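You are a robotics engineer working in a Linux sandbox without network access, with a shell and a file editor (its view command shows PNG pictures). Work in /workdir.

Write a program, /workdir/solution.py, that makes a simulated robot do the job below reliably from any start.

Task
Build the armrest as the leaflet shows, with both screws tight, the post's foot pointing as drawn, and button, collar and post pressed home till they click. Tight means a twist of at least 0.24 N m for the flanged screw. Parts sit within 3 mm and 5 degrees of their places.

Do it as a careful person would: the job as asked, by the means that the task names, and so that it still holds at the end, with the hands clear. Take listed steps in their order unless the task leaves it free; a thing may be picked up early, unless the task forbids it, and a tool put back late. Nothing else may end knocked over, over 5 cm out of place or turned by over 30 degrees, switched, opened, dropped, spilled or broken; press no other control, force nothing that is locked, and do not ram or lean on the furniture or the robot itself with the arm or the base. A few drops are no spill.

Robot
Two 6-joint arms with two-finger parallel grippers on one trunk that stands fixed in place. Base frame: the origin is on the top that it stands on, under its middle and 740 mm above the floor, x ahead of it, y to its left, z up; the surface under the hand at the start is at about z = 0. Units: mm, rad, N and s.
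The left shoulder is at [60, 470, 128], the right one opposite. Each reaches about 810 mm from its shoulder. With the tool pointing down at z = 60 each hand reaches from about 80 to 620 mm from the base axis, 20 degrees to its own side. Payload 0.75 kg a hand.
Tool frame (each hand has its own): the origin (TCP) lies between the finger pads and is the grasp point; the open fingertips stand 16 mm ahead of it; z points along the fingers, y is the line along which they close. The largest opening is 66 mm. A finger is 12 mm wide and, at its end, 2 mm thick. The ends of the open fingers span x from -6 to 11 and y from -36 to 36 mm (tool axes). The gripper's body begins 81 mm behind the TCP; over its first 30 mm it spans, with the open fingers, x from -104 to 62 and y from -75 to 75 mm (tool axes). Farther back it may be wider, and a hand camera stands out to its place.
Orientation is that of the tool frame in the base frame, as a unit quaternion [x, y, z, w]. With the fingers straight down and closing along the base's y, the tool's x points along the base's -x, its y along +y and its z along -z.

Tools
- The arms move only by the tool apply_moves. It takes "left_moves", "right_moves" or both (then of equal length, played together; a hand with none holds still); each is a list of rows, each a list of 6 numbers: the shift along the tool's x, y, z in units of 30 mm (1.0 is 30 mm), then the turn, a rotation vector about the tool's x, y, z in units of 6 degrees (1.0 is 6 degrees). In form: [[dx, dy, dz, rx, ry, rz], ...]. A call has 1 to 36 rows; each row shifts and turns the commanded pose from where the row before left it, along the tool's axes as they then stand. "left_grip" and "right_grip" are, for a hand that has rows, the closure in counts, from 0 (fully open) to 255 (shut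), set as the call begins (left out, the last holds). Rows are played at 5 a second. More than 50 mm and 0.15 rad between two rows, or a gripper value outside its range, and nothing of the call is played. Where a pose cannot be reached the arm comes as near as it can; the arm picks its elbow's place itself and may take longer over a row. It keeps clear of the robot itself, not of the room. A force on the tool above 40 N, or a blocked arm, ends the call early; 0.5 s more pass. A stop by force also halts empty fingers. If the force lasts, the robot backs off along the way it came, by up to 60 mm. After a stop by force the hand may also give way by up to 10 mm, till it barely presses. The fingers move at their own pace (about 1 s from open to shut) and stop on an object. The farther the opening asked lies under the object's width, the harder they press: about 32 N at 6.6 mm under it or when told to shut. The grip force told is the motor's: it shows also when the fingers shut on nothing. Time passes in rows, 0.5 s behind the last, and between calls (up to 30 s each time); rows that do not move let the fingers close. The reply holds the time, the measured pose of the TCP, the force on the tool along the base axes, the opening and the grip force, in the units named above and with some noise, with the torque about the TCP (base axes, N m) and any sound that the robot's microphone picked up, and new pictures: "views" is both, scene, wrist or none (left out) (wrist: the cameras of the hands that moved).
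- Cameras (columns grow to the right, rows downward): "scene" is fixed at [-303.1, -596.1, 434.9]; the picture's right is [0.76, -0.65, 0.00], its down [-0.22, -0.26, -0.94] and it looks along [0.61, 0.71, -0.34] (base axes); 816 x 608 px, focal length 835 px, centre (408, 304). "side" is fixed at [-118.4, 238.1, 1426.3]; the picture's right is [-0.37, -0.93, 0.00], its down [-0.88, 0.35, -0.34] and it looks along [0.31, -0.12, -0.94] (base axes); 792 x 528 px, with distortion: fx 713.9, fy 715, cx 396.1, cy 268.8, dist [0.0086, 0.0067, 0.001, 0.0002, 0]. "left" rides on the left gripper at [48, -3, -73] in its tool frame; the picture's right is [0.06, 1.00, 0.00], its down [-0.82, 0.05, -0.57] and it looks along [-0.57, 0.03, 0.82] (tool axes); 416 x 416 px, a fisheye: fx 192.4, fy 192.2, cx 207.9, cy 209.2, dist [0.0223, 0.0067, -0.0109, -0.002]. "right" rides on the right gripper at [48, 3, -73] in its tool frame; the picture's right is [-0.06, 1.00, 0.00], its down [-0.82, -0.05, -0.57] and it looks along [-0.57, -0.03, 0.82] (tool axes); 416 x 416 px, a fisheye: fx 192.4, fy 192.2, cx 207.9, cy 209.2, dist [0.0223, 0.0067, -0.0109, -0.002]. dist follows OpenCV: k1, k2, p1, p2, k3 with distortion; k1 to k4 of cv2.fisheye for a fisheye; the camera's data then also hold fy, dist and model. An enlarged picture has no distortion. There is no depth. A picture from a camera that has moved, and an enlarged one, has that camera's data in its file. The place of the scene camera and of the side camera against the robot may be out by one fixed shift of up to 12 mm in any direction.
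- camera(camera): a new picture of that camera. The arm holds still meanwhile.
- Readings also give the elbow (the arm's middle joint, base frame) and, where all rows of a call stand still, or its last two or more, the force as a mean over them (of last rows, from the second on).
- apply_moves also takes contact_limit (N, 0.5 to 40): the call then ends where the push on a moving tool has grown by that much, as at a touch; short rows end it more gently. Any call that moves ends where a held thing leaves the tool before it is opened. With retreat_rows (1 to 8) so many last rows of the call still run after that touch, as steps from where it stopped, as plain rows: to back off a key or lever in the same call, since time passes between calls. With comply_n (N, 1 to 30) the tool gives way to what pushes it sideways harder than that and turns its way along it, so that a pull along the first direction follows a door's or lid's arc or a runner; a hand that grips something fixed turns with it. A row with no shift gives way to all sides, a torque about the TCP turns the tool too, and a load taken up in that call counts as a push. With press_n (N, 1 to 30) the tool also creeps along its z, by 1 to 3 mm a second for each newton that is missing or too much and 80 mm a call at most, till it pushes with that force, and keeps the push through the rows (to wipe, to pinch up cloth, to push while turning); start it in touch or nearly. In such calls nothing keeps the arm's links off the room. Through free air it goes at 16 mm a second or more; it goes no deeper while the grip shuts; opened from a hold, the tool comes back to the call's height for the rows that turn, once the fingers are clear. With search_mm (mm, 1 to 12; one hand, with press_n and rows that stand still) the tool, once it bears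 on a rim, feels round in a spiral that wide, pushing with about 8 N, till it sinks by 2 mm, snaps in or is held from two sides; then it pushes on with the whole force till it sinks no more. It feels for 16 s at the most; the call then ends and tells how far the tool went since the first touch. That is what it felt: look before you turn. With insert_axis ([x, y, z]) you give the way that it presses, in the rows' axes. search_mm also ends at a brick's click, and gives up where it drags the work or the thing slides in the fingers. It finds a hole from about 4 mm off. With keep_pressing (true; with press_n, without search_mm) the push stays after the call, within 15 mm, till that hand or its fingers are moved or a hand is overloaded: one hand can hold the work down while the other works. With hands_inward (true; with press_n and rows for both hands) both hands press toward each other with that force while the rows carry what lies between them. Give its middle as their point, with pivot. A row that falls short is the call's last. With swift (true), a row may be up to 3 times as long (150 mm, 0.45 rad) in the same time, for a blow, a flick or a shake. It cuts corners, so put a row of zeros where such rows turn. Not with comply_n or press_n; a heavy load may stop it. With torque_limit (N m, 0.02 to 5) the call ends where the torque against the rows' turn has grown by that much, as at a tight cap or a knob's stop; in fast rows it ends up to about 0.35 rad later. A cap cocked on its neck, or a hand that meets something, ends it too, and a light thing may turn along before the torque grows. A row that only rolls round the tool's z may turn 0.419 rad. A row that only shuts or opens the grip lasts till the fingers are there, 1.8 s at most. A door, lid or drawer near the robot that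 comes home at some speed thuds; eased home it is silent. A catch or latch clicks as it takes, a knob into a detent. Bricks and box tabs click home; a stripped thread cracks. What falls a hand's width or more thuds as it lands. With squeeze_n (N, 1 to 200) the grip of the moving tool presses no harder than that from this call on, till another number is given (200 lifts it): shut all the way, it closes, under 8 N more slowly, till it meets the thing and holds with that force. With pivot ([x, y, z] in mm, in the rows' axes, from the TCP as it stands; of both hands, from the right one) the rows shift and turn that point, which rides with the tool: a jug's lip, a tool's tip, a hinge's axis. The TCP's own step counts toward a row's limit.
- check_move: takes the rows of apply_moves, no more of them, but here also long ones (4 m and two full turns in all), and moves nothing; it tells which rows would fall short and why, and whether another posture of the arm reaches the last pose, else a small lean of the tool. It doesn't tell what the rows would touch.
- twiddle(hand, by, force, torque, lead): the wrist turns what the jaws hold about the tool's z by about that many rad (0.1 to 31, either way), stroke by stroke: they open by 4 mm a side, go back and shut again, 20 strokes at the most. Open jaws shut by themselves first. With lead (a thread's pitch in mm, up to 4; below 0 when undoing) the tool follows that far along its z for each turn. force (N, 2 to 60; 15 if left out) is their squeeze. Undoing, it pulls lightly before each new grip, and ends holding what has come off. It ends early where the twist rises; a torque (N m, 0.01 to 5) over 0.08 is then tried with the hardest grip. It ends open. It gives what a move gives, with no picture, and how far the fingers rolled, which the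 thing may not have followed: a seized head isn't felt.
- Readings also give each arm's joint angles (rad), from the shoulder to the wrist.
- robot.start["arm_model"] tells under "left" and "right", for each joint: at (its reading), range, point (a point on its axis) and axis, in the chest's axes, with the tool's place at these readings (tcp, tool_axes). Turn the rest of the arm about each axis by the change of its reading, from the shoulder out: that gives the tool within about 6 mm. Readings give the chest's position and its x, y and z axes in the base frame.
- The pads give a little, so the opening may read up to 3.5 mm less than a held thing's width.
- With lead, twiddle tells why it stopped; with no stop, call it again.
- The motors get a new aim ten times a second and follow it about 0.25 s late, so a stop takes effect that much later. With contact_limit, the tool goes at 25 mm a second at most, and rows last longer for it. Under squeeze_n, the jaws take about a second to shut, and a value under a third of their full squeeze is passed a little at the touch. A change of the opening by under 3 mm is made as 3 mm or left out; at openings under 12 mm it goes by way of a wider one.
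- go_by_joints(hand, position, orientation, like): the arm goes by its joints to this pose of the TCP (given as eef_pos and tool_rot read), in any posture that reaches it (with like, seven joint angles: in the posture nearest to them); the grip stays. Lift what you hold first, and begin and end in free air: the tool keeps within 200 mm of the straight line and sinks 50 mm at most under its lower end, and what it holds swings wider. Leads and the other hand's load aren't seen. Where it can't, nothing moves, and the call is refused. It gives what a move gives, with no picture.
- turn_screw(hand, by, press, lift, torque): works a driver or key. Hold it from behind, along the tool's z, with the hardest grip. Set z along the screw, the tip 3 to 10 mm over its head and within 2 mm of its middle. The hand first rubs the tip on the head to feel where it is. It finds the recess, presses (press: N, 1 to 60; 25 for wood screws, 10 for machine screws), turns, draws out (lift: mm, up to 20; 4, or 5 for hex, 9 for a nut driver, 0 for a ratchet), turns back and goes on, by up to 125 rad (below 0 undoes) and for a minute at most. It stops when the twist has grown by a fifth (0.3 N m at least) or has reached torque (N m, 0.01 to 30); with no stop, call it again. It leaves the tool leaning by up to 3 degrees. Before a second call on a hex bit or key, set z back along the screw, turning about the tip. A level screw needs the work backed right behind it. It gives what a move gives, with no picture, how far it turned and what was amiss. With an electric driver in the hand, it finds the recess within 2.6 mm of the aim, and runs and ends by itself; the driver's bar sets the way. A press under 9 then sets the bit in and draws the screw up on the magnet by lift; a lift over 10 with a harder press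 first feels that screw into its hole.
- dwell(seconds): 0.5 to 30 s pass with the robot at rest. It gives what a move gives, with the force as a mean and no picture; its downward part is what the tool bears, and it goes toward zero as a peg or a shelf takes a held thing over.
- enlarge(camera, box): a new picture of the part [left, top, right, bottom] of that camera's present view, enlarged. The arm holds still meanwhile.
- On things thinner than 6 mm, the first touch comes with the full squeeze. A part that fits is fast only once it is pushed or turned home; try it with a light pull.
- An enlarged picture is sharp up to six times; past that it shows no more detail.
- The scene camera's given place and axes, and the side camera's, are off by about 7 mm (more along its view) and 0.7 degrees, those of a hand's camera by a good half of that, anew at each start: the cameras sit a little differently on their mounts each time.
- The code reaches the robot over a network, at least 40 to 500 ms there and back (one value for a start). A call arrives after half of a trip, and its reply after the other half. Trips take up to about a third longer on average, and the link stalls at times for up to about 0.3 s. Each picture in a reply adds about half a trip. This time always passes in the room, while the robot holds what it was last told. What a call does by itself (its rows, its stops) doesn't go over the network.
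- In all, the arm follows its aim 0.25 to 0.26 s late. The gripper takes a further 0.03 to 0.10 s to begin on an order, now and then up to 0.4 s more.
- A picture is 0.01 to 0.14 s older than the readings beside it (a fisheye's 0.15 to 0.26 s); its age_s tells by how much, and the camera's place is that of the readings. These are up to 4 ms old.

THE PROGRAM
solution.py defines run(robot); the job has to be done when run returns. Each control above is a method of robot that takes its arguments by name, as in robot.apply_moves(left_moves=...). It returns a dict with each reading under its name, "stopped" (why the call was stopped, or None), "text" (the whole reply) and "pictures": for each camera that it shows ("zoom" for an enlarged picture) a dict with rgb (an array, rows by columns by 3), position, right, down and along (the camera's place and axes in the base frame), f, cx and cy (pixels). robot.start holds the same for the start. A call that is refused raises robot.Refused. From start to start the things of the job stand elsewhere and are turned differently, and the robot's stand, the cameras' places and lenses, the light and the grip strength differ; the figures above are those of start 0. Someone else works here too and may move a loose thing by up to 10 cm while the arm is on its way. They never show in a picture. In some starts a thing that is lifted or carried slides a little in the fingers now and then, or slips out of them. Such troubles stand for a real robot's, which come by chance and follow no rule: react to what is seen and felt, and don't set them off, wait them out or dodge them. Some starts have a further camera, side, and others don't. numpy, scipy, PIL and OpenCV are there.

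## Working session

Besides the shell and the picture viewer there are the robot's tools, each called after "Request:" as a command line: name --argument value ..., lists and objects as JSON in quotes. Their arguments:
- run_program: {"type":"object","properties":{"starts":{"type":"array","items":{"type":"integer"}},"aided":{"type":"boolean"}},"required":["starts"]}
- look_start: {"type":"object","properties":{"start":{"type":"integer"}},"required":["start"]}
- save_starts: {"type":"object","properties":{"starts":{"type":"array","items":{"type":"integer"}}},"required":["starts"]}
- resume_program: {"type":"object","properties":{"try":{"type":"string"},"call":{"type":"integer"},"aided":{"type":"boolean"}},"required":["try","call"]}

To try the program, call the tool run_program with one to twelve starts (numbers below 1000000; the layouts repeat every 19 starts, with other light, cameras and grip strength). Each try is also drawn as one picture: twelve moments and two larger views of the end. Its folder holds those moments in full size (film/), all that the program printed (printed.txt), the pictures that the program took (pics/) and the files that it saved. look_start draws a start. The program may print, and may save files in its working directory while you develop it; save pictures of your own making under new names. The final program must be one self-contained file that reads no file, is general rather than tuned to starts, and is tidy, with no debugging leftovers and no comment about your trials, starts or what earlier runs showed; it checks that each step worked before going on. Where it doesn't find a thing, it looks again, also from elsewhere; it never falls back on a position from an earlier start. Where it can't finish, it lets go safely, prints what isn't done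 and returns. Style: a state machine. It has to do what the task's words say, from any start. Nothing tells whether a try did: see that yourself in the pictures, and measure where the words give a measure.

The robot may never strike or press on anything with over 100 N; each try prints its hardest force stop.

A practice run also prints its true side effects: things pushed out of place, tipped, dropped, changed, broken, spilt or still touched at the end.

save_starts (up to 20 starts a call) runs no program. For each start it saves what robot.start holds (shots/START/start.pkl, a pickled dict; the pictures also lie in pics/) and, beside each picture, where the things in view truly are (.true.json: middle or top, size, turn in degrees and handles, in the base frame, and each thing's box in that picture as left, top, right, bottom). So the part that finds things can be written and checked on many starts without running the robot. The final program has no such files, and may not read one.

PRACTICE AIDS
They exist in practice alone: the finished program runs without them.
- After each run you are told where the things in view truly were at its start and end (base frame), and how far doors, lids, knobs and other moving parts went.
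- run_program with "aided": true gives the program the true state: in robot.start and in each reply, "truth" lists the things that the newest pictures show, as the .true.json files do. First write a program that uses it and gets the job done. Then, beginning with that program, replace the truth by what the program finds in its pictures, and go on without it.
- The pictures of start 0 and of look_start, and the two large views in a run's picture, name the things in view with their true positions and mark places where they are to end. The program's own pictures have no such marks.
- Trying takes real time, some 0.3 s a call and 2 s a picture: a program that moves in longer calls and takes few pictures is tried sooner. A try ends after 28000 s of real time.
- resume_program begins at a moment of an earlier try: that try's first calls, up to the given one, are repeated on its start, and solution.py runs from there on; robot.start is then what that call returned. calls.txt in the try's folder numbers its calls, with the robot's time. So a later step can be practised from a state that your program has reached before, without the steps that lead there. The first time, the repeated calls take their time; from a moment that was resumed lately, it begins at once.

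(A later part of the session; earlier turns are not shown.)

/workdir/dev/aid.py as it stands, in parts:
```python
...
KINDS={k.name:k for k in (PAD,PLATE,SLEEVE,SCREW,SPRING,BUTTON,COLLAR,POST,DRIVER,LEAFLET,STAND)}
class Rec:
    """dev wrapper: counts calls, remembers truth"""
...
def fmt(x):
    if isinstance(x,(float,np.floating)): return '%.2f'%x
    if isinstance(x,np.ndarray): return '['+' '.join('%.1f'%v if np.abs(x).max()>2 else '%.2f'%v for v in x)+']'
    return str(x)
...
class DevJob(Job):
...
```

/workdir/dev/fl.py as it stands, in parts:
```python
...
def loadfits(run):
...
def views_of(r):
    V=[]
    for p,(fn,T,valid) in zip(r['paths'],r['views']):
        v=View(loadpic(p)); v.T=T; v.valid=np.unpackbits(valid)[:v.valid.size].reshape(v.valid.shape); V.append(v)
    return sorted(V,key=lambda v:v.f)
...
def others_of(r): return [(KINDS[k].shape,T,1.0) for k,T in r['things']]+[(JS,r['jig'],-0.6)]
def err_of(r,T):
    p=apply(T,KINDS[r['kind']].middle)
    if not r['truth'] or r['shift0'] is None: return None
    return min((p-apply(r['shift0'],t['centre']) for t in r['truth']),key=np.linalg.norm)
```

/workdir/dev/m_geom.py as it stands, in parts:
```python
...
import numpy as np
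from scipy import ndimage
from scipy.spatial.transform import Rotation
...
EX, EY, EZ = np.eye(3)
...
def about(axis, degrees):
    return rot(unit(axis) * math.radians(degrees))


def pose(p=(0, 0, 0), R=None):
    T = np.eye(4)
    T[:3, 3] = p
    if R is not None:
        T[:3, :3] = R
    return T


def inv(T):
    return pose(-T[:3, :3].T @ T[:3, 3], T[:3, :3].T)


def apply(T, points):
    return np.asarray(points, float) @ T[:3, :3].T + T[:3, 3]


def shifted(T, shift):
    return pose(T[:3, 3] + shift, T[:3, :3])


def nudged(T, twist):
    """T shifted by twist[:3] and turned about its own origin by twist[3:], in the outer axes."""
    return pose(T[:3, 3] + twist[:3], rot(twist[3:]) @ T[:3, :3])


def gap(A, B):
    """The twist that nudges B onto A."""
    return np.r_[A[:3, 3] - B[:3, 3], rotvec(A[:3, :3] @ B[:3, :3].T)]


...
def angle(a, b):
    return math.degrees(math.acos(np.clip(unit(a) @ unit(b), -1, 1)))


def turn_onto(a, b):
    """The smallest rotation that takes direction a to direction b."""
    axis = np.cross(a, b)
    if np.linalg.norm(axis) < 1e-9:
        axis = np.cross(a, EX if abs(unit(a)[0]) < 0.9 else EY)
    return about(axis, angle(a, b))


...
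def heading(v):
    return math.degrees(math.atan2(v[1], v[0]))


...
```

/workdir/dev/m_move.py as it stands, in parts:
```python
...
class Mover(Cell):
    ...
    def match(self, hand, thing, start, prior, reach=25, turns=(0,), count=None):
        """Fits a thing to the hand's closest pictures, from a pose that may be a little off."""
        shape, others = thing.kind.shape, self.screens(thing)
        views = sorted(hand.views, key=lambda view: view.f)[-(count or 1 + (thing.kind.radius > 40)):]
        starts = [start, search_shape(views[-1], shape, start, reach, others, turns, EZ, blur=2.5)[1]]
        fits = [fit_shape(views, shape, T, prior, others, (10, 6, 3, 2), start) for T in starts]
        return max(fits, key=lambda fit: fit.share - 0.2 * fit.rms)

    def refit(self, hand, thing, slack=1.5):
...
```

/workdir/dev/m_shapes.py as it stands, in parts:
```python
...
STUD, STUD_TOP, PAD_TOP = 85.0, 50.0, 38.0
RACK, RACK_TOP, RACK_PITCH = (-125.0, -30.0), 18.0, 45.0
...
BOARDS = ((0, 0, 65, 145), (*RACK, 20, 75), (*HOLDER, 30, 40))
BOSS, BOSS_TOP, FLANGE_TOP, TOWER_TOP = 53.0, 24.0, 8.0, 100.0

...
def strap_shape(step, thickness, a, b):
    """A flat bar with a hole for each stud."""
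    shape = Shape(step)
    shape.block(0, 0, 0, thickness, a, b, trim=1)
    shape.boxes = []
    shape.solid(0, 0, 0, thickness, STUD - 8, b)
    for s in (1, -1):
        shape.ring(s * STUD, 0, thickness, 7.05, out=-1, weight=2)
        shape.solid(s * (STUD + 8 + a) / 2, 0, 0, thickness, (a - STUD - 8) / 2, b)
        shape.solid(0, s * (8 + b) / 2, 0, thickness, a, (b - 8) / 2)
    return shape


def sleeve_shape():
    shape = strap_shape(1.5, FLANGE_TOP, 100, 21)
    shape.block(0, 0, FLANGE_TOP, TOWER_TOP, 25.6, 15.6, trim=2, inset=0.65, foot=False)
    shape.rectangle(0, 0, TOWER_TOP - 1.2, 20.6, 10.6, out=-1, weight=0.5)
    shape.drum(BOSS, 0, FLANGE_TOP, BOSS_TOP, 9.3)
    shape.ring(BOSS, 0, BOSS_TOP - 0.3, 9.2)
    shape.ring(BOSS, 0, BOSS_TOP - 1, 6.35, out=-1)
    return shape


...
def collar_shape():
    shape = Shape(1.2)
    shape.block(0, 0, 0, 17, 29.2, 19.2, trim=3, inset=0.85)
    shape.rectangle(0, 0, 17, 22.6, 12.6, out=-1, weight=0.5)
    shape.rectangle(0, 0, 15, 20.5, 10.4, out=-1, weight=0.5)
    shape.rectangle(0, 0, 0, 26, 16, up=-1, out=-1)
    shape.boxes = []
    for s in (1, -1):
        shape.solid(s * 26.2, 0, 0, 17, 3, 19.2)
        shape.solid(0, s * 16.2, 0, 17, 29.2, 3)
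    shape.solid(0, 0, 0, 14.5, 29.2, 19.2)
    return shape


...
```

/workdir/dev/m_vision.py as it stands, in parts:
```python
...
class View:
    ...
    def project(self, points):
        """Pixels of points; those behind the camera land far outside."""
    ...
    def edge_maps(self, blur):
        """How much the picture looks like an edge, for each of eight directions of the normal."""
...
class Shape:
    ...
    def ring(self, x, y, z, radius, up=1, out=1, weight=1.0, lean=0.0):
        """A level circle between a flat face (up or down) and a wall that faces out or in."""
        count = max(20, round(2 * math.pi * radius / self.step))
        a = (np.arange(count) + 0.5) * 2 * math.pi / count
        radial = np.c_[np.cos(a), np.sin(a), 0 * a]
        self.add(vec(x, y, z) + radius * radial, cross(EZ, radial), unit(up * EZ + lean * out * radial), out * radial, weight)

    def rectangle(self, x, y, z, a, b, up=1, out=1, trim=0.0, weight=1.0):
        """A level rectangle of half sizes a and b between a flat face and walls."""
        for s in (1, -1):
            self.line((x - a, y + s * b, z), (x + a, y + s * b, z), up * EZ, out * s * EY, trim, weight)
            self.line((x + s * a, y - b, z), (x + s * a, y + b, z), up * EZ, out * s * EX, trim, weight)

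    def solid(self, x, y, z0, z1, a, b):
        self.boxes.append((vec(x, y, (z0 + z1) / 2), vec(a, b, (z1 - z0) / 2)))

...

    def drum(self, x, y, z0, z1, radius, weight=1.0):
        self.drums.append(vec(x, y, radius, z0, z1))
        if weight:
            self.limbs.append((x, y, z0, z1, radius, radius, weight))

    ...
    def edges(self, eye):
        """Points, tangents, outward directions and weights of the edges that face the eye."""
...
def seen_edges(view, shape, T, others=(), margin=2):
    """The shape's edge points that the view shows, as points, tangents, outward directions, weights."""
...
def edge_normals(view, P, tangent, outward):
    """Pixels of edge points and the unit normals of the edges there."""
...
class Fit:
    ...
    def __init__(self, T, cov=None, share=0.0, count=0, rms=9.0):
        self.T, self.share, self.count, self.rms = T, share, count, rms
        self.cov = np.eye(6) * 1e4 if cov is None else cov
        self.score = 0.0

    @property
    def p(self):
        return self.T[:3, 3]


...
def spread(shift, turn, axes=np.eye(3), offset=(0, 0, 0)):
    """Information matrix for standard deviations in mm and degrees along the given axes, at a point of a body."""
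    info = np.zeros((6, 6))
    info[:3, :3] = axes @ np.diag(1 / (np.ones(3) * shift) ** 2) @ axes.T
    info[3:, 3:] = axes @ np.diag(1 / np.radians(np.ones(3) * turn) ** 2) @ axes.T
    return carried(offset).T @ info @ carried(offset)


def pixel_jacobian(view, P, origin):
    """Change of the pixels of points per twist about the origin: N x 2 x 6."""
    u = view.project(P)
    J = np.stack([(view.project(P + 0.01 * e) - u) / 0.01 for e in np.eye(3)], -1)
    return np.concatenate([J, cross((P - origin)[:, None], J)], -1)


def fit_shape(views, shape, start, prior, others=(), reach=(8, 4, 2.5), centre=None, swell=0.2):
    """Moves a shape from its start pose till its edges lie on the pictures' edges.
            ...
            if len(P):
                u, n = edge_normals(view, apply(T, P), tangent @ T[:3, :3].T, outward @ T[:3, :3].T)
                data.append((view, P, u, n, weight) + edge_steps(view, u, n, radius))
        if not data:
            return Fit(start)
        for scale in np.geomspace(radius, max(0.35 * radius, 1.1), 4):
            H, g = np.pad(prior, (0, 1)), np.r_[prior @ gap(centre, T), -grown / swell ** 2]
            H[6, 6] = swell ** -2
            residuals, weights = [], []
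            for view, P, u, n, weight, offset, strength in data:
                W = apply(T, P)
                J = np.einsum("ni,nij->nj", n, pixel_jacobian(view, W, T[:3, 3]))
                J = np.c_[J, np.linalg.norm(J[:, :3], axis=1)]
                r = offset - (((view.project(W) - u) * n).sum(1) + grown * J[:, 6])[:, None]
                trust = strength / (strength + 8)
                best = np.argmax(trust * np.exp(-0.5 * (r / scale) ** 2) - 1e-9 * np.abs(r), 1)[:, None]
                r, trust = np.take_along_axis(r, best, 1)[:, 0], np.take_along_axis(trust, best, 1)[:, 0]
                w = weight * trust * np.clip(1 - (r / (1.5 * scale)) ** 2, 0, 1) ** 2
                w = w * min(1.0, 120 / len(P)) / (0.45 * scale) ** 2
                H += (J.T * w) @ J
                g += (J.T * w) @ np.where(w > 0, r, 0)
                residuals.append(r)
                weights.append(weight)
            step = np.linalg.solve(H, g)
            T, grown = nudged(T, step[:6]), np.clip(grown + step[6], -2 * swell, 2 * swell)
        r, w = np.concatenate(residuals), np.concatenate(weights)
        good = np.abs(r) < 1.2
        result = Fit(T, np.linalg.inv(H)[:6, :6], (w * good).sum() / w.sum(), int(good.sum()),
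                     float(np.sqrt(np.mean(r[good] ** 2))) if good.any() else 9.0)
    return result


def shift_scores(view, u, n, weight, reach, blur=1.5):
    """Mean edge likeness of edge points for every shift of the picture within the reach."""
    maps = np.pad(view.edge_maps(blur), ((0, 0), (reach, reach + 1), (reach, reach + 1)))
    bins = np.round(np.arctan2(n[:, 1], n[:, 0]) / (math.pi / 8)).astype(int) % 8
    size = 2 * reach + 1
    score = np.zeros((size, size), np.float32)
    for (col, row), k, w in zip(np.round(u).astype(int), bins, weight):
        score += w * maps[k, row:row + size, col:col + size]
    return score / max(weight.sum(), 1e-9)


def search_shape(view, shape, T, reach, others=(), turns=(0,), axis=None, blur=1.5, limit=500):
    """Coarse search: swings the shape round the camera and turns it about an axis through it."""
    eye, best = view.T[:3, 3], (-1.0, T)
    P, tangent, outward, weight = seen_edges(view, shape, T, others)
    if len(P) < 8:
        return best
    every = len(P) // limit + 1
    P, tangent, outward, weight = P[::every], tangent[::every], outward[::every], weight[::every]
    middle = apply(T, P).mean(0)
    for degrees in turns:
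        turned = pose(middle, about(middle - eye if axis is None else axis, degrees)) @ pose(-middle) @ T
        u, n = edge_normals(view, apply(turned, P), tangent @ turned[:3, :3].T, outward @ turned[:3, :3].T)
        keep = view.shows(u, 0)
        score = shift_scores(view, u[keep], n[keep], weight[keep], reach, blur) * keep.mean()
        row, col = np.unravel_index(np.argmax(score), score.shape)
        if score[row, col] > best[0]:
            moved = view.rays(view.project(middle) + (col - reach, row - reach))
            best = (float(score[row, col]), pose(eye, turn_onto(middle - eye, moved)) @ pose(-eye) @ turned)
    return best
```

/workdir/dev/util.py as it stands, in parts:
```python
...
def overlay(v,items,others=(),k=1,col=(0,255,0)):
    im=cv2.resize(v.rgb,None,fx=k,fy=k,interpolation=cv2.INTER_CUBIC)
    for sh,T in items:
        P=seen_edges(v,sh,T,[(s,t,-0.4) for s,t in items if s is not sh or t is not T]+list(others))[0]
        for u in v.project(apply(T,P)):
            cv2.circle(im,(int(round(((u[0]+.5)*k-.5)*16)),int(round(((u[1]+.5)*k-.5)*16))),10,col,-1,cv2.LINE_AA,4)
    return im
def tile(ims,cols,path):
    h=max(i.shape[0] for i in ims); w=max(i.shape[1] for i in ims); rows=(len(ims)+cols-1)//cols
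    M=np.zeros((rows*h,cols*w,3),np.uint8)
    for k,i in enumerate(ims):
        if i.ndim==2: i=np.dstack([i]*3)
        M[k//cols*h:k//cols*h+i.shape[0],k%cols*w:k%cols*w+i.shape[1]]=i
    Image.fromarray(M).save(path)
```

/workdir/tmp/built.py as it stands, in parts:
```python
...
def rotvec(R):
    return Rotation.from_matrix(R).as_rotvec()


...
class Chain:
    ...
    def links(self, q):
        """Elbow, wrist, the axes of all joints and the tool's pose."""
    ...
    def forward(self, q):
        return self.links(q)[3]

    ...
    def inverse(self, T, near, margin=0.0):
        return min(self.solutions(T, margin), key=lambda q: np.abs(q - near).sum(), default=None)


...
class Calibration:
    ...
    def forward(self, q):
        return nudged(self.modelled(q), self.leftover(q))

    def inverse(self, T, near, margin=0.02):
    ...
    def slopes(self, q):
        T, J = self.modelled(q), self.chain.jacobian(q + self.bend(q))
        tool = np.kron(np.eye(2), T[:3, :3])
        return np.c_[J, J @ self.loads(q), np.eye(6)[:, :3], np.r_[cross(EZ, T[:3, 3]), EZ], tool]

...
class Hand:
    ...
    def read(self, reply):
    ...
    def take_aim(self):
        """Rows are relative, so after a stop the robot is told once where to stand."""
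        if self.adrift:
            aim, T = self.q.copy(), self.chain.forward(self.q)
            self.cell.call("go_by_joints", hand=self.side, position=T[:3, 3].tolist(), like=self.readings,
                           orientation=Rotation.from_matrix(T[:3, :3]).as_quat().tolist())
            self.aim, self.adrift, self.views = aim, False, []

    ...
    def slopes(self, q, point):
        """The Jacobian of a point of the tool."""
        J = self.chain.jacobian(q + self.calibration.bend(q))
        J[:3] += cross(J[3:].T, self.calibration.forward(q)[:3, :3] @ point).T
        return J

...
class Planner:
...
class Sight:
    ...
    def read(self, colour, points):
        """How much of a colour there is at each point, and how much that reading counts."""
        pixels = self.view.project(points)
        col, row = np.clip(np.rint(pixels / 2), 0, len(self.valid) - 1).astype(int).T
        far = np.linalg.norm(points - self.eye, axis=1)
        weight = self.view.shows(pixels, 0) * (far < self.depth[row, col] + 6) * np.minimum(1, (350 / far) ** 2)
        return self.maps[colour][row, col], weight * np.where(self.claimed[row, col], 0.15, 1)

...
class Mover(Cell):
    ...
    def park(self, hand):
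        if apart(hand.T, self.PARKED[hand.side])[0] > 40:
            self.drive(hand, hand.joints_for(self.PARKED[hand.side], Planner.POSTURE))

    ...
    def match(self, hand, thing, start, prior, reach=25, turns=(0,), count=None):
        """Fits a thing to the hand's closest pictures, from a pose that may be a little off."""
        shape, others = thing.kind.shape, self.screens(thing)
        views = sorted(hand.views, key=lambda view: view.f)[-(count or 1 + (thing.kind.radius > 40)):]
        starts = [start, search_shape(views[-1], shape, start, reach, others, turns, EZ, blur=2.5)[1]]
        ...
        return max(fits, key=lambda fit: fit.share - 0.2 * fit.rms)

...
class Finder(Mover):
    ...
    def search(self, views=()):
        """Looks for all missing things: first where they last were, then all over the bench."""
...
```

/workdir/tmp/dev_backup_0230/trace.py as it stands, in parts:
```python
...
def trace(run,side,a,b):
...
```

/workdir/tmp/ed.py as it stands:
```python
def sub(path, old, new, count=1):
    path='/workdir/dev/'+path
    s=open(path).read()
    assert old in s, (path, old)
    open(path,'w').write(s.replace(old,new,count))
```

View /workdir/tmp/o.png

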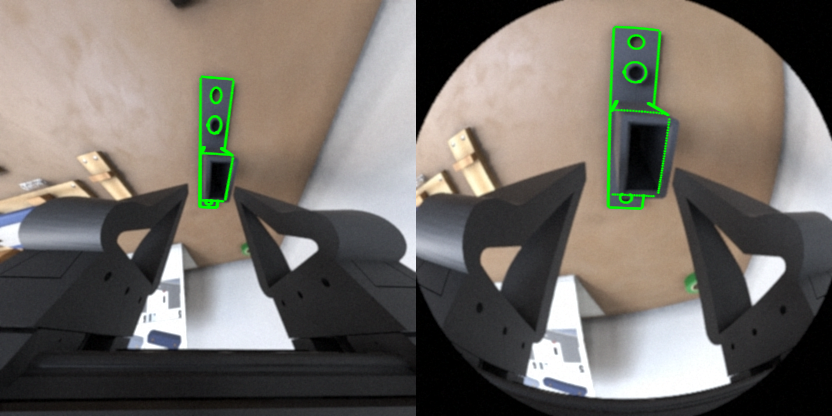

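```bash
cd /workdir; cat > tmp/e1.py <<'EOF'
import sys; sys.path.insert(0,'/workdir/tmp')
from ed import sub
sub('m_vision.py','''        self.score = 0.0

    @property
    def p(self):
        return self.T[:3, 3]
''','''        self.missed = np.zeros((6, 6))      # how a twist moves the edges that were not found, in px squared
        self.score = 0.0

    @property
    def p(self):
        return self.T[:3, 3]
''')
sub('m_vision.py','''            residuals, weights = [], []
            for view, P,''','''            residuals, weights, slopes = [], [], []
            for view, P,''')
sub('m_vision.py','''                weights.append(weight)
''','''                weights.append(weight)
                slopes.append(J[:, :6])
''')
sub('m_vision.py','''if good.any() else 9.0)
    return result
''','''if good.any() else 9.0)
        J = np.concatenate(slopes)[~good]
        result.missed = J.T @ J / max(len(J), 1)
    return result


def best_fit(views, shape, starts, prior, others, centre):
    """The best fit from several starts. A fit can hang with one end of a thing on the wrong edges,
    so it is also pushed in the directions that move the missed edges most and the found ones least."""
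    def merit(fit):
        error = gap(fit.T, centre)
        return fit.share - 0.2 * fit.rms - 0.004 * error @ prior @ error

    best = max((fit_shape(views, shape, T, prior, others, (10, 6, 3, 2), centre) for T in starts), key=merit)
    for _ in range(2):
        if best.share > 0.86 or best.count < 10:
            break
        ways = linalg.eigh(best.missed, np.linalg.inv(best.cov))[1].T[-2:]
        pushed = [nudged(best.T, pixels * way / math.sqrt(way @ best.missed @ way + 1e-9))
                  for way in ways for pixels in (-16, -10, -5, 5, 10, 16)]
        rough = max((fit_shape(views[-1:], shape, T, prior, others, (4,), centre) for T in pushed), key=merit)
        fit = fit_shape(views, shape, rough.T, prior, others, (4, 3, 2), centre)
        if merit(fit) < merit(best) + 0.03 or fit.count < 0.8 * best.count:
            break
        best = fit
    return best
''')
sub('m_geom.py','from scipy import ndimage','from scipy import linalg, ndimage')
sub('m_move.py','''        fits = [fit_shape(views, shape, T, prior, others, (10, 6, 3, 2), start) for T in starts]
        return max(fits, key=lambda fit: fit.share - 0.2 * fit.rms)
''','''        return best_fit(views, shape, starts, prior, others, start)
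''')
sub('m_parts.py','''        return best


class Thing:''','''        return best

    def resting(self, T):
        """The pose near T in which the thing lies flat on a known level, or T if it seems propped."""
        ups = [(rest @ twin)[2, :3] for rest in self.rests for twin in self.twins]
        if self.round:
            ups = [about(EZ, heading(T[2]) - heading(up)) @ up for up in ups]
        up = T[:3, :3] @ max(ups, key=lambda up: up @ T[2, :3])
        middle = apply(T, self.middle)
        flat = pose(middle, turn_onto(up, EZ)) @ pose(-middle) @ T
        drop = min((level - apply(flat, self.points)[:, 2].min() for level in LEVELS), key=abs)
        return shifted(flat, drop * EZ) if abs(drop) < 5 and angle(up, EZ) < (12 if self.radius < 20 else 5.5) else T


class Thing:''')
sub('m_shapes.py','''BOSS, BOSS_TOP,''','''LEVELS = (0.0, 11.8, RACK_TOP, 22.0, PAD_TOP, 42.0, STUD_TOP)
BOSS, BOSS_TOP,''')
EOF
python tmp/e1.py
cat > tmp/t61.py <<'EOF'
import sys; sys.path.insert(0,'/workdir/dev')
from fl import *
F=loadfits('039')+loadfits('042')
seen=collections.Counter()
for r in F:
    key=(r['by'],r['kind']); seen[key]+=1
    if r['fit'][1]>0.86 and r['by']!='inspect' or seen[key]>5: continue
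    V=views_of(r); k=KINDS[r['kind']]; O=others_of(r); a=r['a']; reach=a[0] if a else 25; turns=a[1] if len(a)>1 else (0,)
    V=V[-(1+(k.radius>40)):]; start=r['start']; prior=r['prior']
    if r['by']=='inspect':
        start=k.resting(start); prior=spread((8,8,1.0),(k.lean,k.lean,8),offset=apply(start,k.middle)-start[:3,3])
    t=time.time()
    starts=[start,search_shape(V[-1],k.shape,start,reach,O,turns,EZ,blur=2.5)[1]]
    f=best_fit(V,k.shape,starts,prior,O,start)
    print(r['n'],*key,'old %.2f %d'%r['fit'][1:],fmt(err_of(r,r['fit'][0])),'t%.1f'%angle(r['fit'][0][:3,2],EZ),'| new %.2f %d'%(f.share,f.count),fmt(err_of(r,f.T)),'t%.1f'%angle(f.T[:3,2],EZ),'%.1fs'%(time.time()-t))
EOF
python tmp/t61.py
```

```text
109 inspect sleeve old 0.70 792 [-1.4 -2.0 0.6] t3.9 | new 0.81 771 [-3.9 -1.3 -0.3] t4.7 0.4s
124 inspect sleeve old 0.72 745 [-0.80 -1.86 0.06] t3.2 | new 0.87 946 [0.13 0.49 0.48] t0.1 0.2s
135 refit pad old 0.42 21 [0.9 1.1 12.7] t0.1 | new 0.53 31 [0.3 -0.8 12.7] t0.1 0.1s
139 refit pad old 0.55 28 [0.3 0.3 12.7] t0.1 | new 0.55 28 [0.3 0.3 12.7] t0.1 0.1s
139 measure_hold sleeve old 0.59 132 [0.24 -0.21 0.66] t2.2 | new 0.59 132 [0.24 -0.21 0.66] t2.2 0.1s
139 measure_hold sleeve old 0.60 150 [-0.21 1.04 1.65] t1.9 | new 0.60 150 [-0.21 1.04 1.65] t1.9 0.1s
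139 measure_hold sleeve old 0.51 115 [0.61 0.19 -1.46] t0.8 | new 0.51 115 [0.61 0.19 -1.46] t0.8 0.1s
139 measure_hold sleeve old 0.34 83 [0.4 -2.8 -0.9] t4.6 | new 0.47 109 [0.85 -1.16 -1.14] t4.7 0.2s
154 confirm sleeve old 0.71 761 [0.86 0.78 -1.14] t0.7 | new 0.76 841 [0.44 0.71 -0.78] t0.2 0.4s
154 confirm sleeve old 0.70 753 [0.72 0.62 -0.39] t0.3 | new 0.75 834 [0.48 0.69 -0.70] t0.2 0.4s
154 confirm sleeve old 0.66 749 [0.8 3.3 7.0] t1.9 | new 0.73 763 [-0.24 0.81 -0.58] t0.9 0.4s
154 refit sleeve old 0.76 847 [0.55 0.54 0.11] t0.1 | new 0.76 847 [0.55 0.54 0.11] t0.1 0.3s
159 inspect screw old 0.95 141 [-1.0 0.3 -2.9] t0.5 | new 0.95 142 [-0.47 0.12 -1.48] t0.4 0.1s
187 inspect screw old 0.94 148 [0.09 -0.18 -1.12] t0.5 | new 0.95 151 [0.04 -0.17 -1.03] t0.5 0.1s
467 inspect screwdriver old 0.92 561 [-1.3 0.2 -5.6] t87.6 | new 0.90 556 [-1.6 0.6 -3.3] t88.6 0.1s
478 measure_hold screwdriver old 0.62 200 [-1.7 4.0 1.4] t0.7 | new 0.62 200 [-1.7 4.0 1.4] t0.7 0.2s
481 measure_hold screwdriver old 0.39 45 [-3.0 4.4 1.7] t1.3 | new 0.39 45 [-3.0 4.4 1.7] t1.3 0.1s
481 measure_hold screwdriver old 0.38 44 [-2.8 3.8 3.4] t1.4 | new 0.38 44 [-2.8 3.8 3.4] t1.4 0.1s
481 measure_hold screwdriver old 0.46 63 [-3.2 5.2 -2.3] t1.3 | new 0.46 63 [-3.2 5.2 -2.3] t1.3 0.1s
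481 measure_hold screwdriver old 0.53 28 [-4.8 11.5 2.1] t7.7 | new 0.53 28 [-4.8 11.5 2.1] t7.7 0.1s
700 inspect screwdriver old 0.20 104 [83.3 -54.5 0.6] t87.2 | new 0.20 103 [84.2 -54.8 -0.3] t86.9 0.2s
```

```bash
cd /workdir; cat > tmp/t62.py <<'EOF'
import sys; sys.path.insert(0,'/workdir/dev')
from fl import *
F=loadfits('039'); ims=[]
for r in F:
    if (r['n'],r['by']) not in((109,'inspect'),(154,'refit'),(139,'measure_hold')): continue
    V=views_of(r); k=KINDS[r['kind']]; O=others_of(r); a=r['a']; reach=a[0] if a else 25; turns=a[1] if len(a)>1 else (0,)
    V=V[-2:]; start=r['start']; prior=r['prior']
    if r['by']=='inspect':
        print(angle(start[:3,2],EZ),start[:3,3]); start=k.resting(start); print(angle(start[:3,2],EZ),start[:3,3]); prior=spread((8,8,1.0),(k.lean,k.lean,8),offset=apply(start,k.middle)-start[:3,3])
    starts=[start,search_shape(V[-1],k.shape,start,reach,O,turns,EZ,blur=2.5)[1]]
    f=best_fit(V,k.shape,starts,prior,O,start)
    if len(ims)<6: ims+=[overlay(v,[(k.shape,f.T)],O) for v in V]
tile(ims,3,'/workdir/tmp/o.png')
EOF
python tmp/t62.py
```

```text
4.074112840221222 [302.6 422.1   1. ]
0.00011459665254114654 [301.8 418.6   0. ]
```

View /workdir/tmp/o.png

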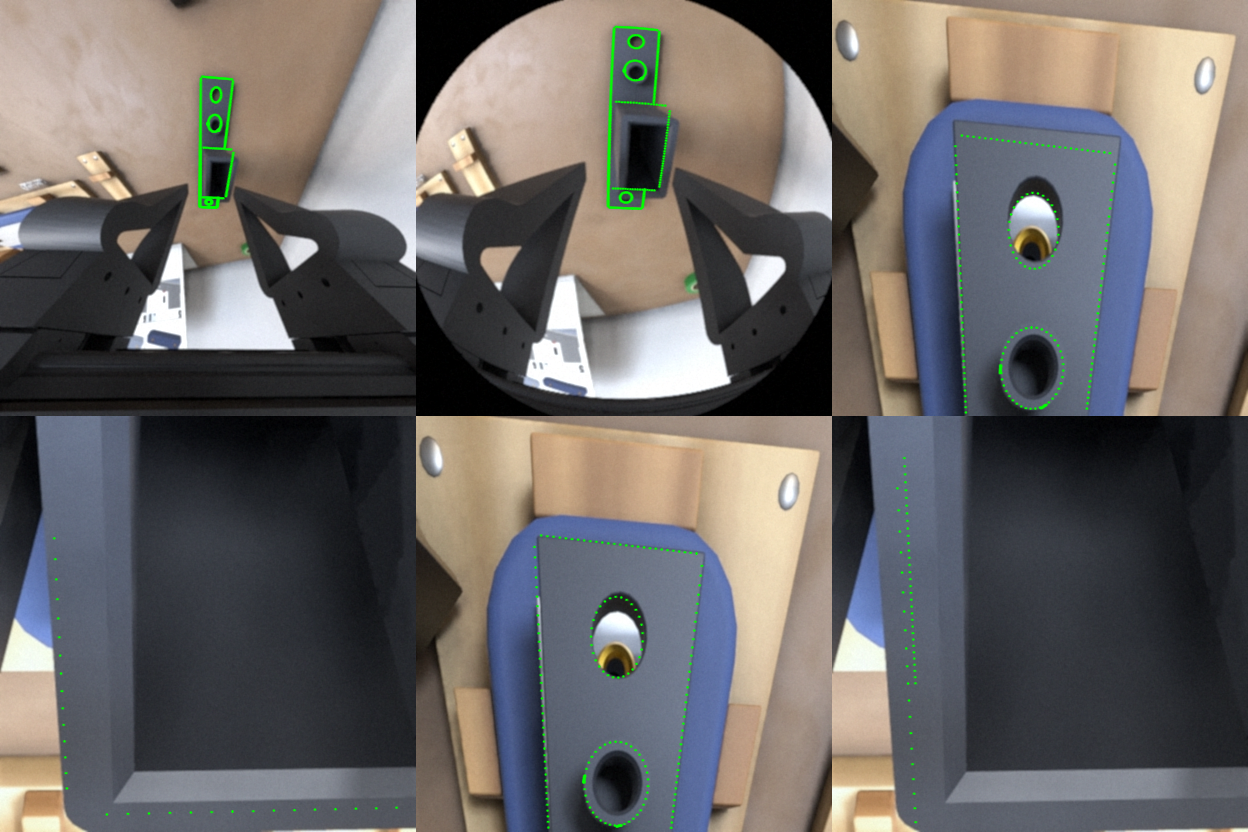

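```bash
cd /workdir; cat > tmp/e2.py <<'EOF'
import sys,re; sys.path.insert(0,'/workdir/tmp')
from ed import sub
p='/workdir/dev/m_vision.py'; s=open(p).read()
a=s.index('def best_fit('); b=s.index('def shift_scores(')
s=s[:a]+'''def scatter(views, shape, centre, prior, others, count=3):
    """Coarse search: draws poses from the prior and breeds those whose edges lie best on the pictures' edges."""
    random, sets = np.random.default_rng(0), []
    for view in views:
        P, tangent, outward, weight = seen_edges(view, shape, centre, others)
        if len(P) > 5:
            some = random.permutation(len(P))[:140]
            P, tangent, outward = apply(centre, P[some]), tangent[some] @ centre[:3, :3].T, outward[some] @ centre[:3, :3].T
            n = edge_normals(view, P, tangent, outward)[1]
            J = np.einsum("ni,nij->nj", n, pixel_jacobian(view, P, centre[:3, 3]))
            sets.append((view, P - centre[:3, 3], direction_bins(n), weight[some], J))
    if not sets:
        return []
    metric = sum(J.T @ J for *_, J in sets) / sum(len(J) for *_, J in sets)
    twists, cov = np.zeros((1, 6)), 1.3 * np.linalg.inv(prior)
    for blur, draws, kept in ((5, 3000, 150), (5, 1200, 80), (2.5, 1000, 60), (2.5, 600, 40), (1.5, 600, 60)):
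        noise = random.multivariate_normal(np.zeros(6), cov, draws, check_valid="ignore")
        twists = np.r_[twists, twists[np.arange(draws) % len(twists)] + noise]
        turns, scores = Rotation.from_rotvec(twists[:, 3:]).as_matrix().transpose(0, 2, 1), 0.0
        for view, P, bins, weight, _ in sets:
            col, row = np.rint(view.project(P @ turns + centre[:3, 3] + twists[:, None, :3])).astype(int).transpose(2, 0, 1)
            scores += view.edge_maps(blur)[bins, row.clip(0, view.height - 1), col.clip(0, view.width - 1)] @ weight
        scores = scores * (1 + blur) / sum(weight.sum() for *_, weight, _ in sets) - 0.008 * ((twists @ prior) * twists).sum(1)
        twists, cov = twists[np.argsort(-scores)[:kept]], np.linalg.inv(6 * prior + 5 * metric / blur ** 2)
    found = []
    for twist in twists:
        if all((twist - other) @ metric @ (twist - other) > 9 for other in found):
            found.append(twist)
    return [nudged(centre, twist) for twist in found[:count]]


def best_fit(views, shape, centre, prior, others):
    """The pose within the prior that suits the pictures best."""
    def merit(fit):
        error = gap(fit.T, centre)
        return fit.share - 0.2 * fit.rms - 0.004 * error @ prior @ error

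    fits = [fit_shape(views, shape, T, prior, others, (5, 3, 2), centre) for T in scatter(views, shape, centre, prior, others)]
    return max(fits + [fit_shape(views, shape, centre, prior, others, (10, 6, 3, 2))], key=merit)


def direction_bins(normals):
    return np.round(np.arctan2(normals[:, 1], normals[:, 0]) / (math.pi / 8)).astype(int) % 8


'''+s[b:]
s=s.replace("    bins = np.round(np.arctan2(n[:, 1], n[:, 0]) / (math.pi / 8)).astype(int) % 8\n    size","    size").replace("zip(np.round(u).astype(int), bins, weight)","zip(np.round(u).astype(int), direction_bins(n), weight)")
open(p,'w').write(s)
sub('m_vision.py','''        self.missed = np.zeros((6, 6))      # how a twist moves the edges that were not found, in px squared
''','')
sub('m_vision.py','residuals, weights, slopes = [], [], []','residuals, weights = [], []')
sub('m_vision.py','                slopes.append(J[:, :6])\n','')
sub('m_vision.py','''        J = np.concatenate(slopes)[~good]
        result.missed = J.T @ J / max(len(J), 1)
''','')
sub('m_geom.py','from scipy import linalg, ndimage','from scipy import ndimage')
sub('m_shapes.py','''        shape.ring(s * STUD, 0, thickness, 7.05, out=-1, weight=2)
''','''        shape.ring(s * STUD, 0, thickness, 7.05, out=-1, weight=2)
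        shape.ring(s * STUD, 0, 0, 7.05, up=-1, out=-1)
''')
sub('m_shapes.py','''    shape.rectangle(0, 0, TOWER_TOP - 1.2, 20.6, 10.6, out=-1, weight=0.5)
''','''    shape.boxes.pop()
    shape.tube(FLANGE_TOP, TOWER_TOP, 25.6, 15.6)
''')
sub('m_shapes.py','''    shape.rectangle(0, 0, 17, 22.6, 12.6, out=-1, weight=0.5)
    shape.rectangle(0, 0, 15, 20.5, 10.4, out=-1, weight=0.5)
    shape.rectangle(0, 0, 0, 26, 16, up=-1, out=-1)
    shape.boxes = []
    for s in (1, -1):
        shape.solid(s * 26.2, 0, 0, 17, 3, 19.2)
        shape.solid(0, s * 16.2, 0, 17, 29.2, 3)
    shape.solid(0, 0, 0, 14.5, 29.2, 19.2)
''','''    shape.rectangle(0, 0, 0, 26, 16, up=-1, out=-1)
    shape.boxes.pop()
    shape.tube(0, 17, 29.2, 19.2)
''')
sub('m_vision.py','''    def drum(self''','''    def tube(self, z0, z1, a, b):
        """Fills a block whose top has the bevelled mouth that takes the post."""
        self.rectangle(0, 0, z1, 22.6, 12.6, out=-1, weight=0.5)
        self.rectangle(0, 0, z1 - 2, 20.6, 10.6, out=-1, weight=0.7)
        self.solid(0, 0, z0, z1 - 2.5, a, b)
        for s in (1, -1):
            self.solid(s * (a + 23) / 2, 0, z1 - 3.5, z1, (a - 23) / 2, b)
            self.solid(0, s * (b + 13) / 2, z1 - 3.5, z1, a, (b - 13) / 2)

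    def drum(self''')
EOF
python tmp/e2.py
cat > tmp/t61.py <<'EOF'
import sys; sys.path.insert(0,'/workdir/dev')
from fl import *
F=loadfits('039')+loadfits('042')
seen=collections.Counter(); ims=[]
for r in F:
    key=(r['by'],r['kind']); seen[key]+=1
    if r['fit'][1]>0.86 and r['by']!='inspect' or seen[key]>5: continue
    V=views_of(r); k=KINDS[r['kind']]; O=others_of(r)
    V=V[-(1+(k.radius>40)):]; start=r['start']; prior=r['prior']
    if r['by']=='inspect':
        start=k.resting(start); prior=spread((8,8,1.0),(k.lean,k.lean,8),offset=apply(start,k.middle)-start[:3,3])
    t=time.time()
    f=best_fit(V,k.shape,start,prior,O)
    print(r['n'],*key,'old %.2f %d'%r['fit'][1:],fmt(err_of(r,r['fit'][0])),'t%.1f'%angle(r['fit'][0][:3,2],EZ),'| new %.2f %d'%(f.share,f.count),fmt(err_of(r,f.T)),'t%.1f'%angle(f.T[:3,2],EZ),'%.1fs'%(time.time()-t))
    if (r['n'],r['by']) in((109,'inspect'),(154,'refit'),(139,'measure_hold')) and seen[key]<3: ims+=[overlay(v,[(k.shape,f.T)],O) for v in V]
tile(ims[:6],3,'/workdir/tmp/o.png')
EOF
python tmp/t61.py
```

```text
109 inspect sleeve old 0.70 792 [-1.4 -2.0 0.6] t3.9 | new 0.81 1178 [0.76 0.19 0.93] t0.0 0.4s
124 inspect sleeve old 0.72 745 [-0.80 -1.86 0.06] t3.2 | new 0.82 1154 [0.18 0.48 0.41] t0.2 0.4s
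135 refit pad old 0.42 21 [0.9 1.1 12.7] t0.1 | new 0.68 19 [0.5 2.7 12.7] t0.1 0.1s
139 refit pad old 0.55 28 [0.3 0.3 12.7] t0.1 | new 0.55 28 [0.3 0.3 12.7] t0.1 0.1s
139 measure_hold sleeve old 0.59 132 [0.24 -0.21 0.66] t2.2 | new 0.70 205 [0.39 1.26 0.85] t1.3 0.3s
139 measure_hold sleeve old 0.60 150 [-0.21 1.04 1.65] t1.9 | new 0.70 205 [0.39 1.25 0.86] t1.3 0.3s
139 measure_hold sleeve old 0.51 115 [0.61 0.19 -1.46] t0.8 | new 0.70 205 [0.39 1.26 0.86] t1.3 0.3s
139 measure_hold sleeve old 0.34 83 [0.4 -2.8 -0.9] t4.6 | new 0.70 205 [0.39 1.25 0.86] t1.3 0.3s
154 confirm sleeve old 0.71 761 [0.86 0.78 -1.14] t0.7 | new 0.67 935 [0.79 0.72 -0.58] t0.6 0.4s
154 confirm sleeve old 0.70 753 [0.72 0.62 -0.39] t0.3 | new 0.72 1013 [0.42 0.71 -0.58] t0.2 0.4s
154 confirm sleeve old 0.66 749 [0.8 3.3 7.0] t1.9 | new 0.67 920 [-0.1 1.1 5.5] t1.2 0.4s
154 refit sleeve old 0.76 847 [0.55 0.54 0.11] t0.1 | new 0.73 1027 [0.43 0.55 0.11] t0.1 0.4s
159 inspect screw old 0.95 141 [-1.0 0.3 -2.9] t0.5 | new 0.95 142 [-0.47 0.12 -1.48] t0.4 0.1s
187 inspect screw old 0.94 148 [0.09 -0.18 -1.12] t0.5 | new 0.95 151 [0.05 -0.17 -1.04] t0.5 0.2s
467 inspect screwdriver old 0.92 561 [-1.3 0.2 -5.6] t87.6 | new 0.90 556 [-1.6 0.6 -3.3] t88.6 0.4s
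478 measure_hold screwdriver old 0.62 200 [-1.7 4.0 1.4] t0.7 | new 0.62 200 [-1.7 4.0 1.4] t0.7 0.4s
481 measure_hold screwdriver old 0.39 45 [-3.0 4.4 1.7] t1.3 | new 0.43 49 [-2.1 3.4 0.1] t2.0 0.2s
481 measure_hold screwdriver old 0.38 44 [-2.8 3.8 3.4] t1.4 | new 0.48 67 [-1.09 1.70 0.73] t2.2 0.2s
481 measure_hold screwdriver old 0.46 63 [-3.2 5.2 -2.3] t1.3 | new 0.51 68 [-2.0 4.1 -5.1] t2.1 0.2s
481 measure_hold screwdriver old 0.53 28 [-4.8 11.5 2.1] t7.7 | new 0.53 28 [-4.8 11.5 2.1] t7.7 0.1s
700 inspect screwdriver old 0.20 104 [83.3 -54.5 0.6] t87.2 | new 0.22 117 [81.4 -56.1 -0.3] t87.0 0.4s
```

View /workdir/tmp/o.png

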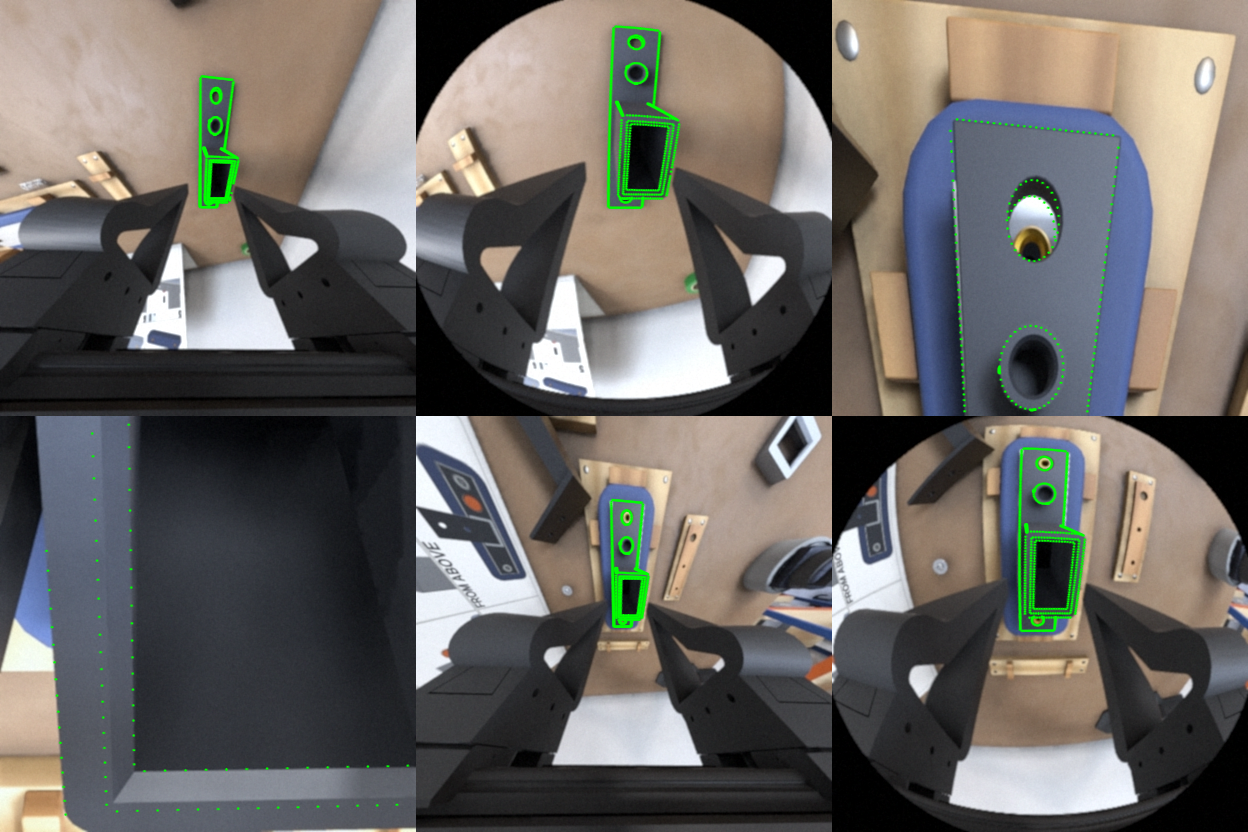

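```bash
cd /workdir; cat > tmp/t63.py <<'EOF'
import re,glob,numpy as np
R=[]
for f in glob.glob('/workdir/runs/0[34]*/trace.txt'):
    for l in open(f):
        m=re.match(r'(\d+) (\w) +(\d+) (\S+) +da (.*) \|dq (.*) \|a-q (.*) \|ld (.*) \| \[(.*)\] \[(.*)\]',l)
        if not m: continue
        v=[np.array(re.findall(r'-?\d+\.?\d*',m[k]),float) for k in range(5,11)]
        if any(len(x)!=6 for x in v[:4]): continue
        R.append((m[2],int(m[3]),m[4],*v,f[14:17]))
print(len(R))
for j,name in ((1,'shoulder'),(2,'elbow')):
  for side in 'lr':
    for lo,hi in ((150,330),(330,400),(400,450),(450,500),(500,560),(560,700)):
        out=[]
        for sg in (1,-1):
            x=[r[5][j] for r in R if r[0]==side and sg*r[4][j]>4 and sg*r[3][j]>0 and abs(r[4][j])<120 and r[8][2]<6 and lo<np.hypot(r[7][0]-60,r[7][1]-(470 if side=='l' else -470))<hi]
            out.append('%+d: n %3d med %5.1f sd %4.1f'%(sg,len(x),np.median(x),np.std(x)) if len(x)>1 else ' '*30)
        if any(o.strip() for o in out): print(name,side,lo,hi,*out)
EOF
python tmp/t63.py
```

```text
543
shoulder l 150 330 +1: n   3 med   2.0 sd  1.2 -1: n   2 med -24.5 sd  6.5
shoulder l 400 450                                -1: n   2 med -47.0 sd  0.0
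shoulder l 450 500 +1: n   9 med  -3.0 sd  5.2 -1: n   8 med -45.0 sd  2.3
shoulder l 500 560 +1: n   3 med -10.0 sd  1.2 -1: n   4 med -57.5 sd  5.0
shoulder l 560 700 +1: n   2 med  -9.5 sd  0.5                               
shoulder r 330 400 +1: n   3 med  -4.0 sd  0.5                               
shoulder r 400 450 +1: n   2 med 175.5 sd 180.5                               
shoulder r 450 500 +1: n  53 med  -3.0 sd 193.2 -1: n  19 med -45.0 sd 374.9
shoulder r 500 560 +1: n   2 med  -5.0 sd  1.0 -1: n   2 med -39.0 sd  0.0
elbow l 150 330 +1: n   3 med   0.0 sd  1.4 -1: n   2 med -10.0 sd  1.0
elbow l 400 450                                -1: n   2 med  -6.5 sd  1.5
elbow l 450 500 +1: n   6 med   5.0 sd  3.3 -1: n   5 med -13.0 sd  4.8
elbow l 500 560 +1: n   2 med   5.5 sd  0.5                               
elbow l 560 700 +1: n   2 med   3.0 sd  3.0 -1: n   2 med  -8.5 sd  4.5
elbow r 330 400 +1: n   3 med   1.0 sd  2.1                               
elbow r 400 450                                -1: n   2 med -295.0 sd 281.0
elbow r 450 500 +1: n  10 med  -3.0 sd  5.1 -1: n  36 med -18.0 sd 337.0
```

```bash
cd /workdir; cat runs/044_start0/printed.txt | cut -c1-200; cat > solution.py <<'EOF'
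import sys,re; sys.path.insert(0,'/workdir/dev')
from aid import *
def run(robot):
    c=DevJob(Rec(robot)); b=c.robot; h=c.hands[1]
    c.jig=pose((345,35,0)); c.pad.T=c.jig.copy()
    c.park(c.hands[0]); h.take_aim()
    def rows(aims):
        out=[]; T=h.chain.forward(h.aim)
        for a in aims:
            st,T=inv(T)@h.chain.forward(a),h.chain.forward(a); out.append(np.r_[st[:3,3]/30,np.degrees(rotvec(st[:3,:3]))/6].tolist())
        return out
    out=open('map.txt','w')
    for reach in (300,380,460,540):
        for z in (170,230,300,400):
            for q3,q4,q5 in ((0,None,0),(1.57,0.6,1.57),(-1.57,1.2,-1.57)):
                T=pose(h.chain.shoulder*(1,1,0)+(reach,0,z-h.chain.hand),DOWN); q=h.chain.inverse(T,Planner.POSTURE)
                if q is None: continue
                q[0]=0.9; q[3]=q3; q[5]=q5; q[4]=q[4] if q4 is None else q4
                aims=list(np.linspace(h.aim,q,11)[1:])+[q+0.04*k*np.eye(6)[0] for k in range(1,27)]
                t=b.check_move(right_moves=rows(aims))['text']; m=re.search(r'row (\d+)',t)
                if m:
                    a=aims[int(m[1])-1]; e,w,_,T=h.chain.links(a); print(reach,z,q3,'row',m[1],'q0 %.2f'%a[0],'e',e.round(),'w',w.round(),'t',T[:3,3].round(),t[t.find('('):][:45],file=out)
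                else: print(reach,z,q3,'ok',file=out)
EOF
```

```text
295 -100 58 70 fails at turn -35 q [1.39, -0.09, 2.14, 1.65, -0.91, 1.92] wrist [114.0, -176.0, 295.0] (row 9: the arm would meet the robot's body; short by 1.0 mm and 0.122
295 -100 90 70 fails at turn -35 q [1.39, -0.13, 2.07, 1.73, -0.93, 1.78] wrist [113.0, -176.0, 326.0] (row 9: the arm would meet the robot's body; short by 1.0 mm and 0.122
345 -50 58 70 fails at turn -49 q [1.35, 0.24, 1.72, 1.78, -1.14, 1.85] wrist [149.0, -74.0, 294.0] (row 11: the arm would meet the robot's body; short by 1.0 mm and 0.05
345 -50 90 70 fails at turn -49 q [1.35, 0.2, 1.66, 1.82, -1.16, 1.75] wrist [149.0, -74.0, 326.0] (row 11: the arm would meet the robot's body; short by 1.0 mm and 0.05
395 -100 58 70 every row is in reach [212.0, -26.0, 294.0]
395 -100 90 70 every row is in reach [212.0, -26.0, 326.0]
345 0 58 70 fails at turn -49 q [1.37, 0.36, 1.53, 1.8, -1.12, 1.78] wrist [150.0, -34.0, 294.0] (row 11: the arm would meet the robot's body; short by 1.0 mm and 0.12
345 0 90 70 fails at turn -49 q [1.37, 0.33, 1.47, 1.84, -1.15, 1.68] wrist [150.0, -34.0, 325.0] (row 11: the arm would meet the robot's body; short by 1.0 mm and 0.12
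295 70 58 70 fails at turn -28 q [1.38, 0.29, 1.63, 1.68, -0.66, 1.72] wrist [141.0, -53.0, 294.0] (row 8: the arm would meet the robot's body; short by 1.0 mm and 0.105
295 70 90 70 fails at turn -28 q [1.38, 0.26, 1.58, 1.77, -0.68, 1.59] wrist [139.0, -54.0, 324.0] (row 8: the arm would meet the robot's body; short by 1.0 mm and 0.122
345 170 58 54 fails at turn -38 q [1.38, 0.79, 0.81, 1.96, -0.91, 1.35] wrist [168.0, 74.0, 290.0] (row 11: the arm would meet the robot's body; short by 1.0 mm and 0.08
345 170 90 54 fails at turn -32 q [1.35, 0.7, 0.86, 2.01, -0.82, 1.26] wrist [176.0, 57.0, 321.0] (row 10: the arm would meet the robot's body; short by 1.0 mm and 0.05
```

Request:
run_program --starts '[0]'

```text
start 0: the program ran to its end; ended at 13 s after 51 calls; force stops 0; side effects: none; picture: runs/045_start0/film.png
truly, at the start (base frame, mm): backing plate middle [335.0, 240.0, 24.0], turned 0.0 degrees; arm sleeve middle [313.0, 434.0, 50.0], turned 164.0 degrees; button spring middle [269.0, 114.0, 13.0], turned -168.0 degrees; flanged screw middle [470.0, 62.0, 9.0], turned 33.0 degrees; flanged screw middle [369.0, -191.0, 9.0], turned -156.0 degrees; height button middle [323.0, -183.0, 11.0], turned -7.0 degrees; guide collar middle [120.0, -142.0, 9.0], turned 159.0 degrees; arm post middle [483.0, -111.0, 24.0], turned 1.0 degrees; arm pad middle [345.0, 35.0, 31.0], turned -90.0 degrees; cross screwdriver middle [435.0, -284.0, 15.0], turned -24.0 degrees; leaflet middle [629.0, 75.0, 133.0], turned -90.0 degrees
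truly, at the end (base frame, mm): backing plate middle [335.0, 240.0, 24.0], turned 0.0 degrees; arm sleeve middle [313.0, 434.0, 50.0], turned 164.0 degrees; button spring middle [269.0, 114.0, 13.0], turned -168.0 degrees; flanged screw middle [470.0, 62.0, 9.0], turned 33.0 degrees; flanged screw middle [369.0, -191.0, 9.0], turned -156.0 degrees; height button middle [323.0, -183.0, 11.0], turned -7.0 degrees; guide collar middle [120.0, -142.0, 9.0], turned 159.0 degrees; arm post middle [483.0, -111.0, 24.0], turned 1.0 degrees; arm pad middle [345.0, 35.0, 31.0], turned -90.0 degrees; cross screwdriver middle [435.0, -284.0, 15.0], turned -24.0 degrees; leaflet middle [629.0, 75.0, 133.0], turned -90.0 degrees; insulating tape middle [635.0, 515.0, 10.0], turned -90.0 degrees
```

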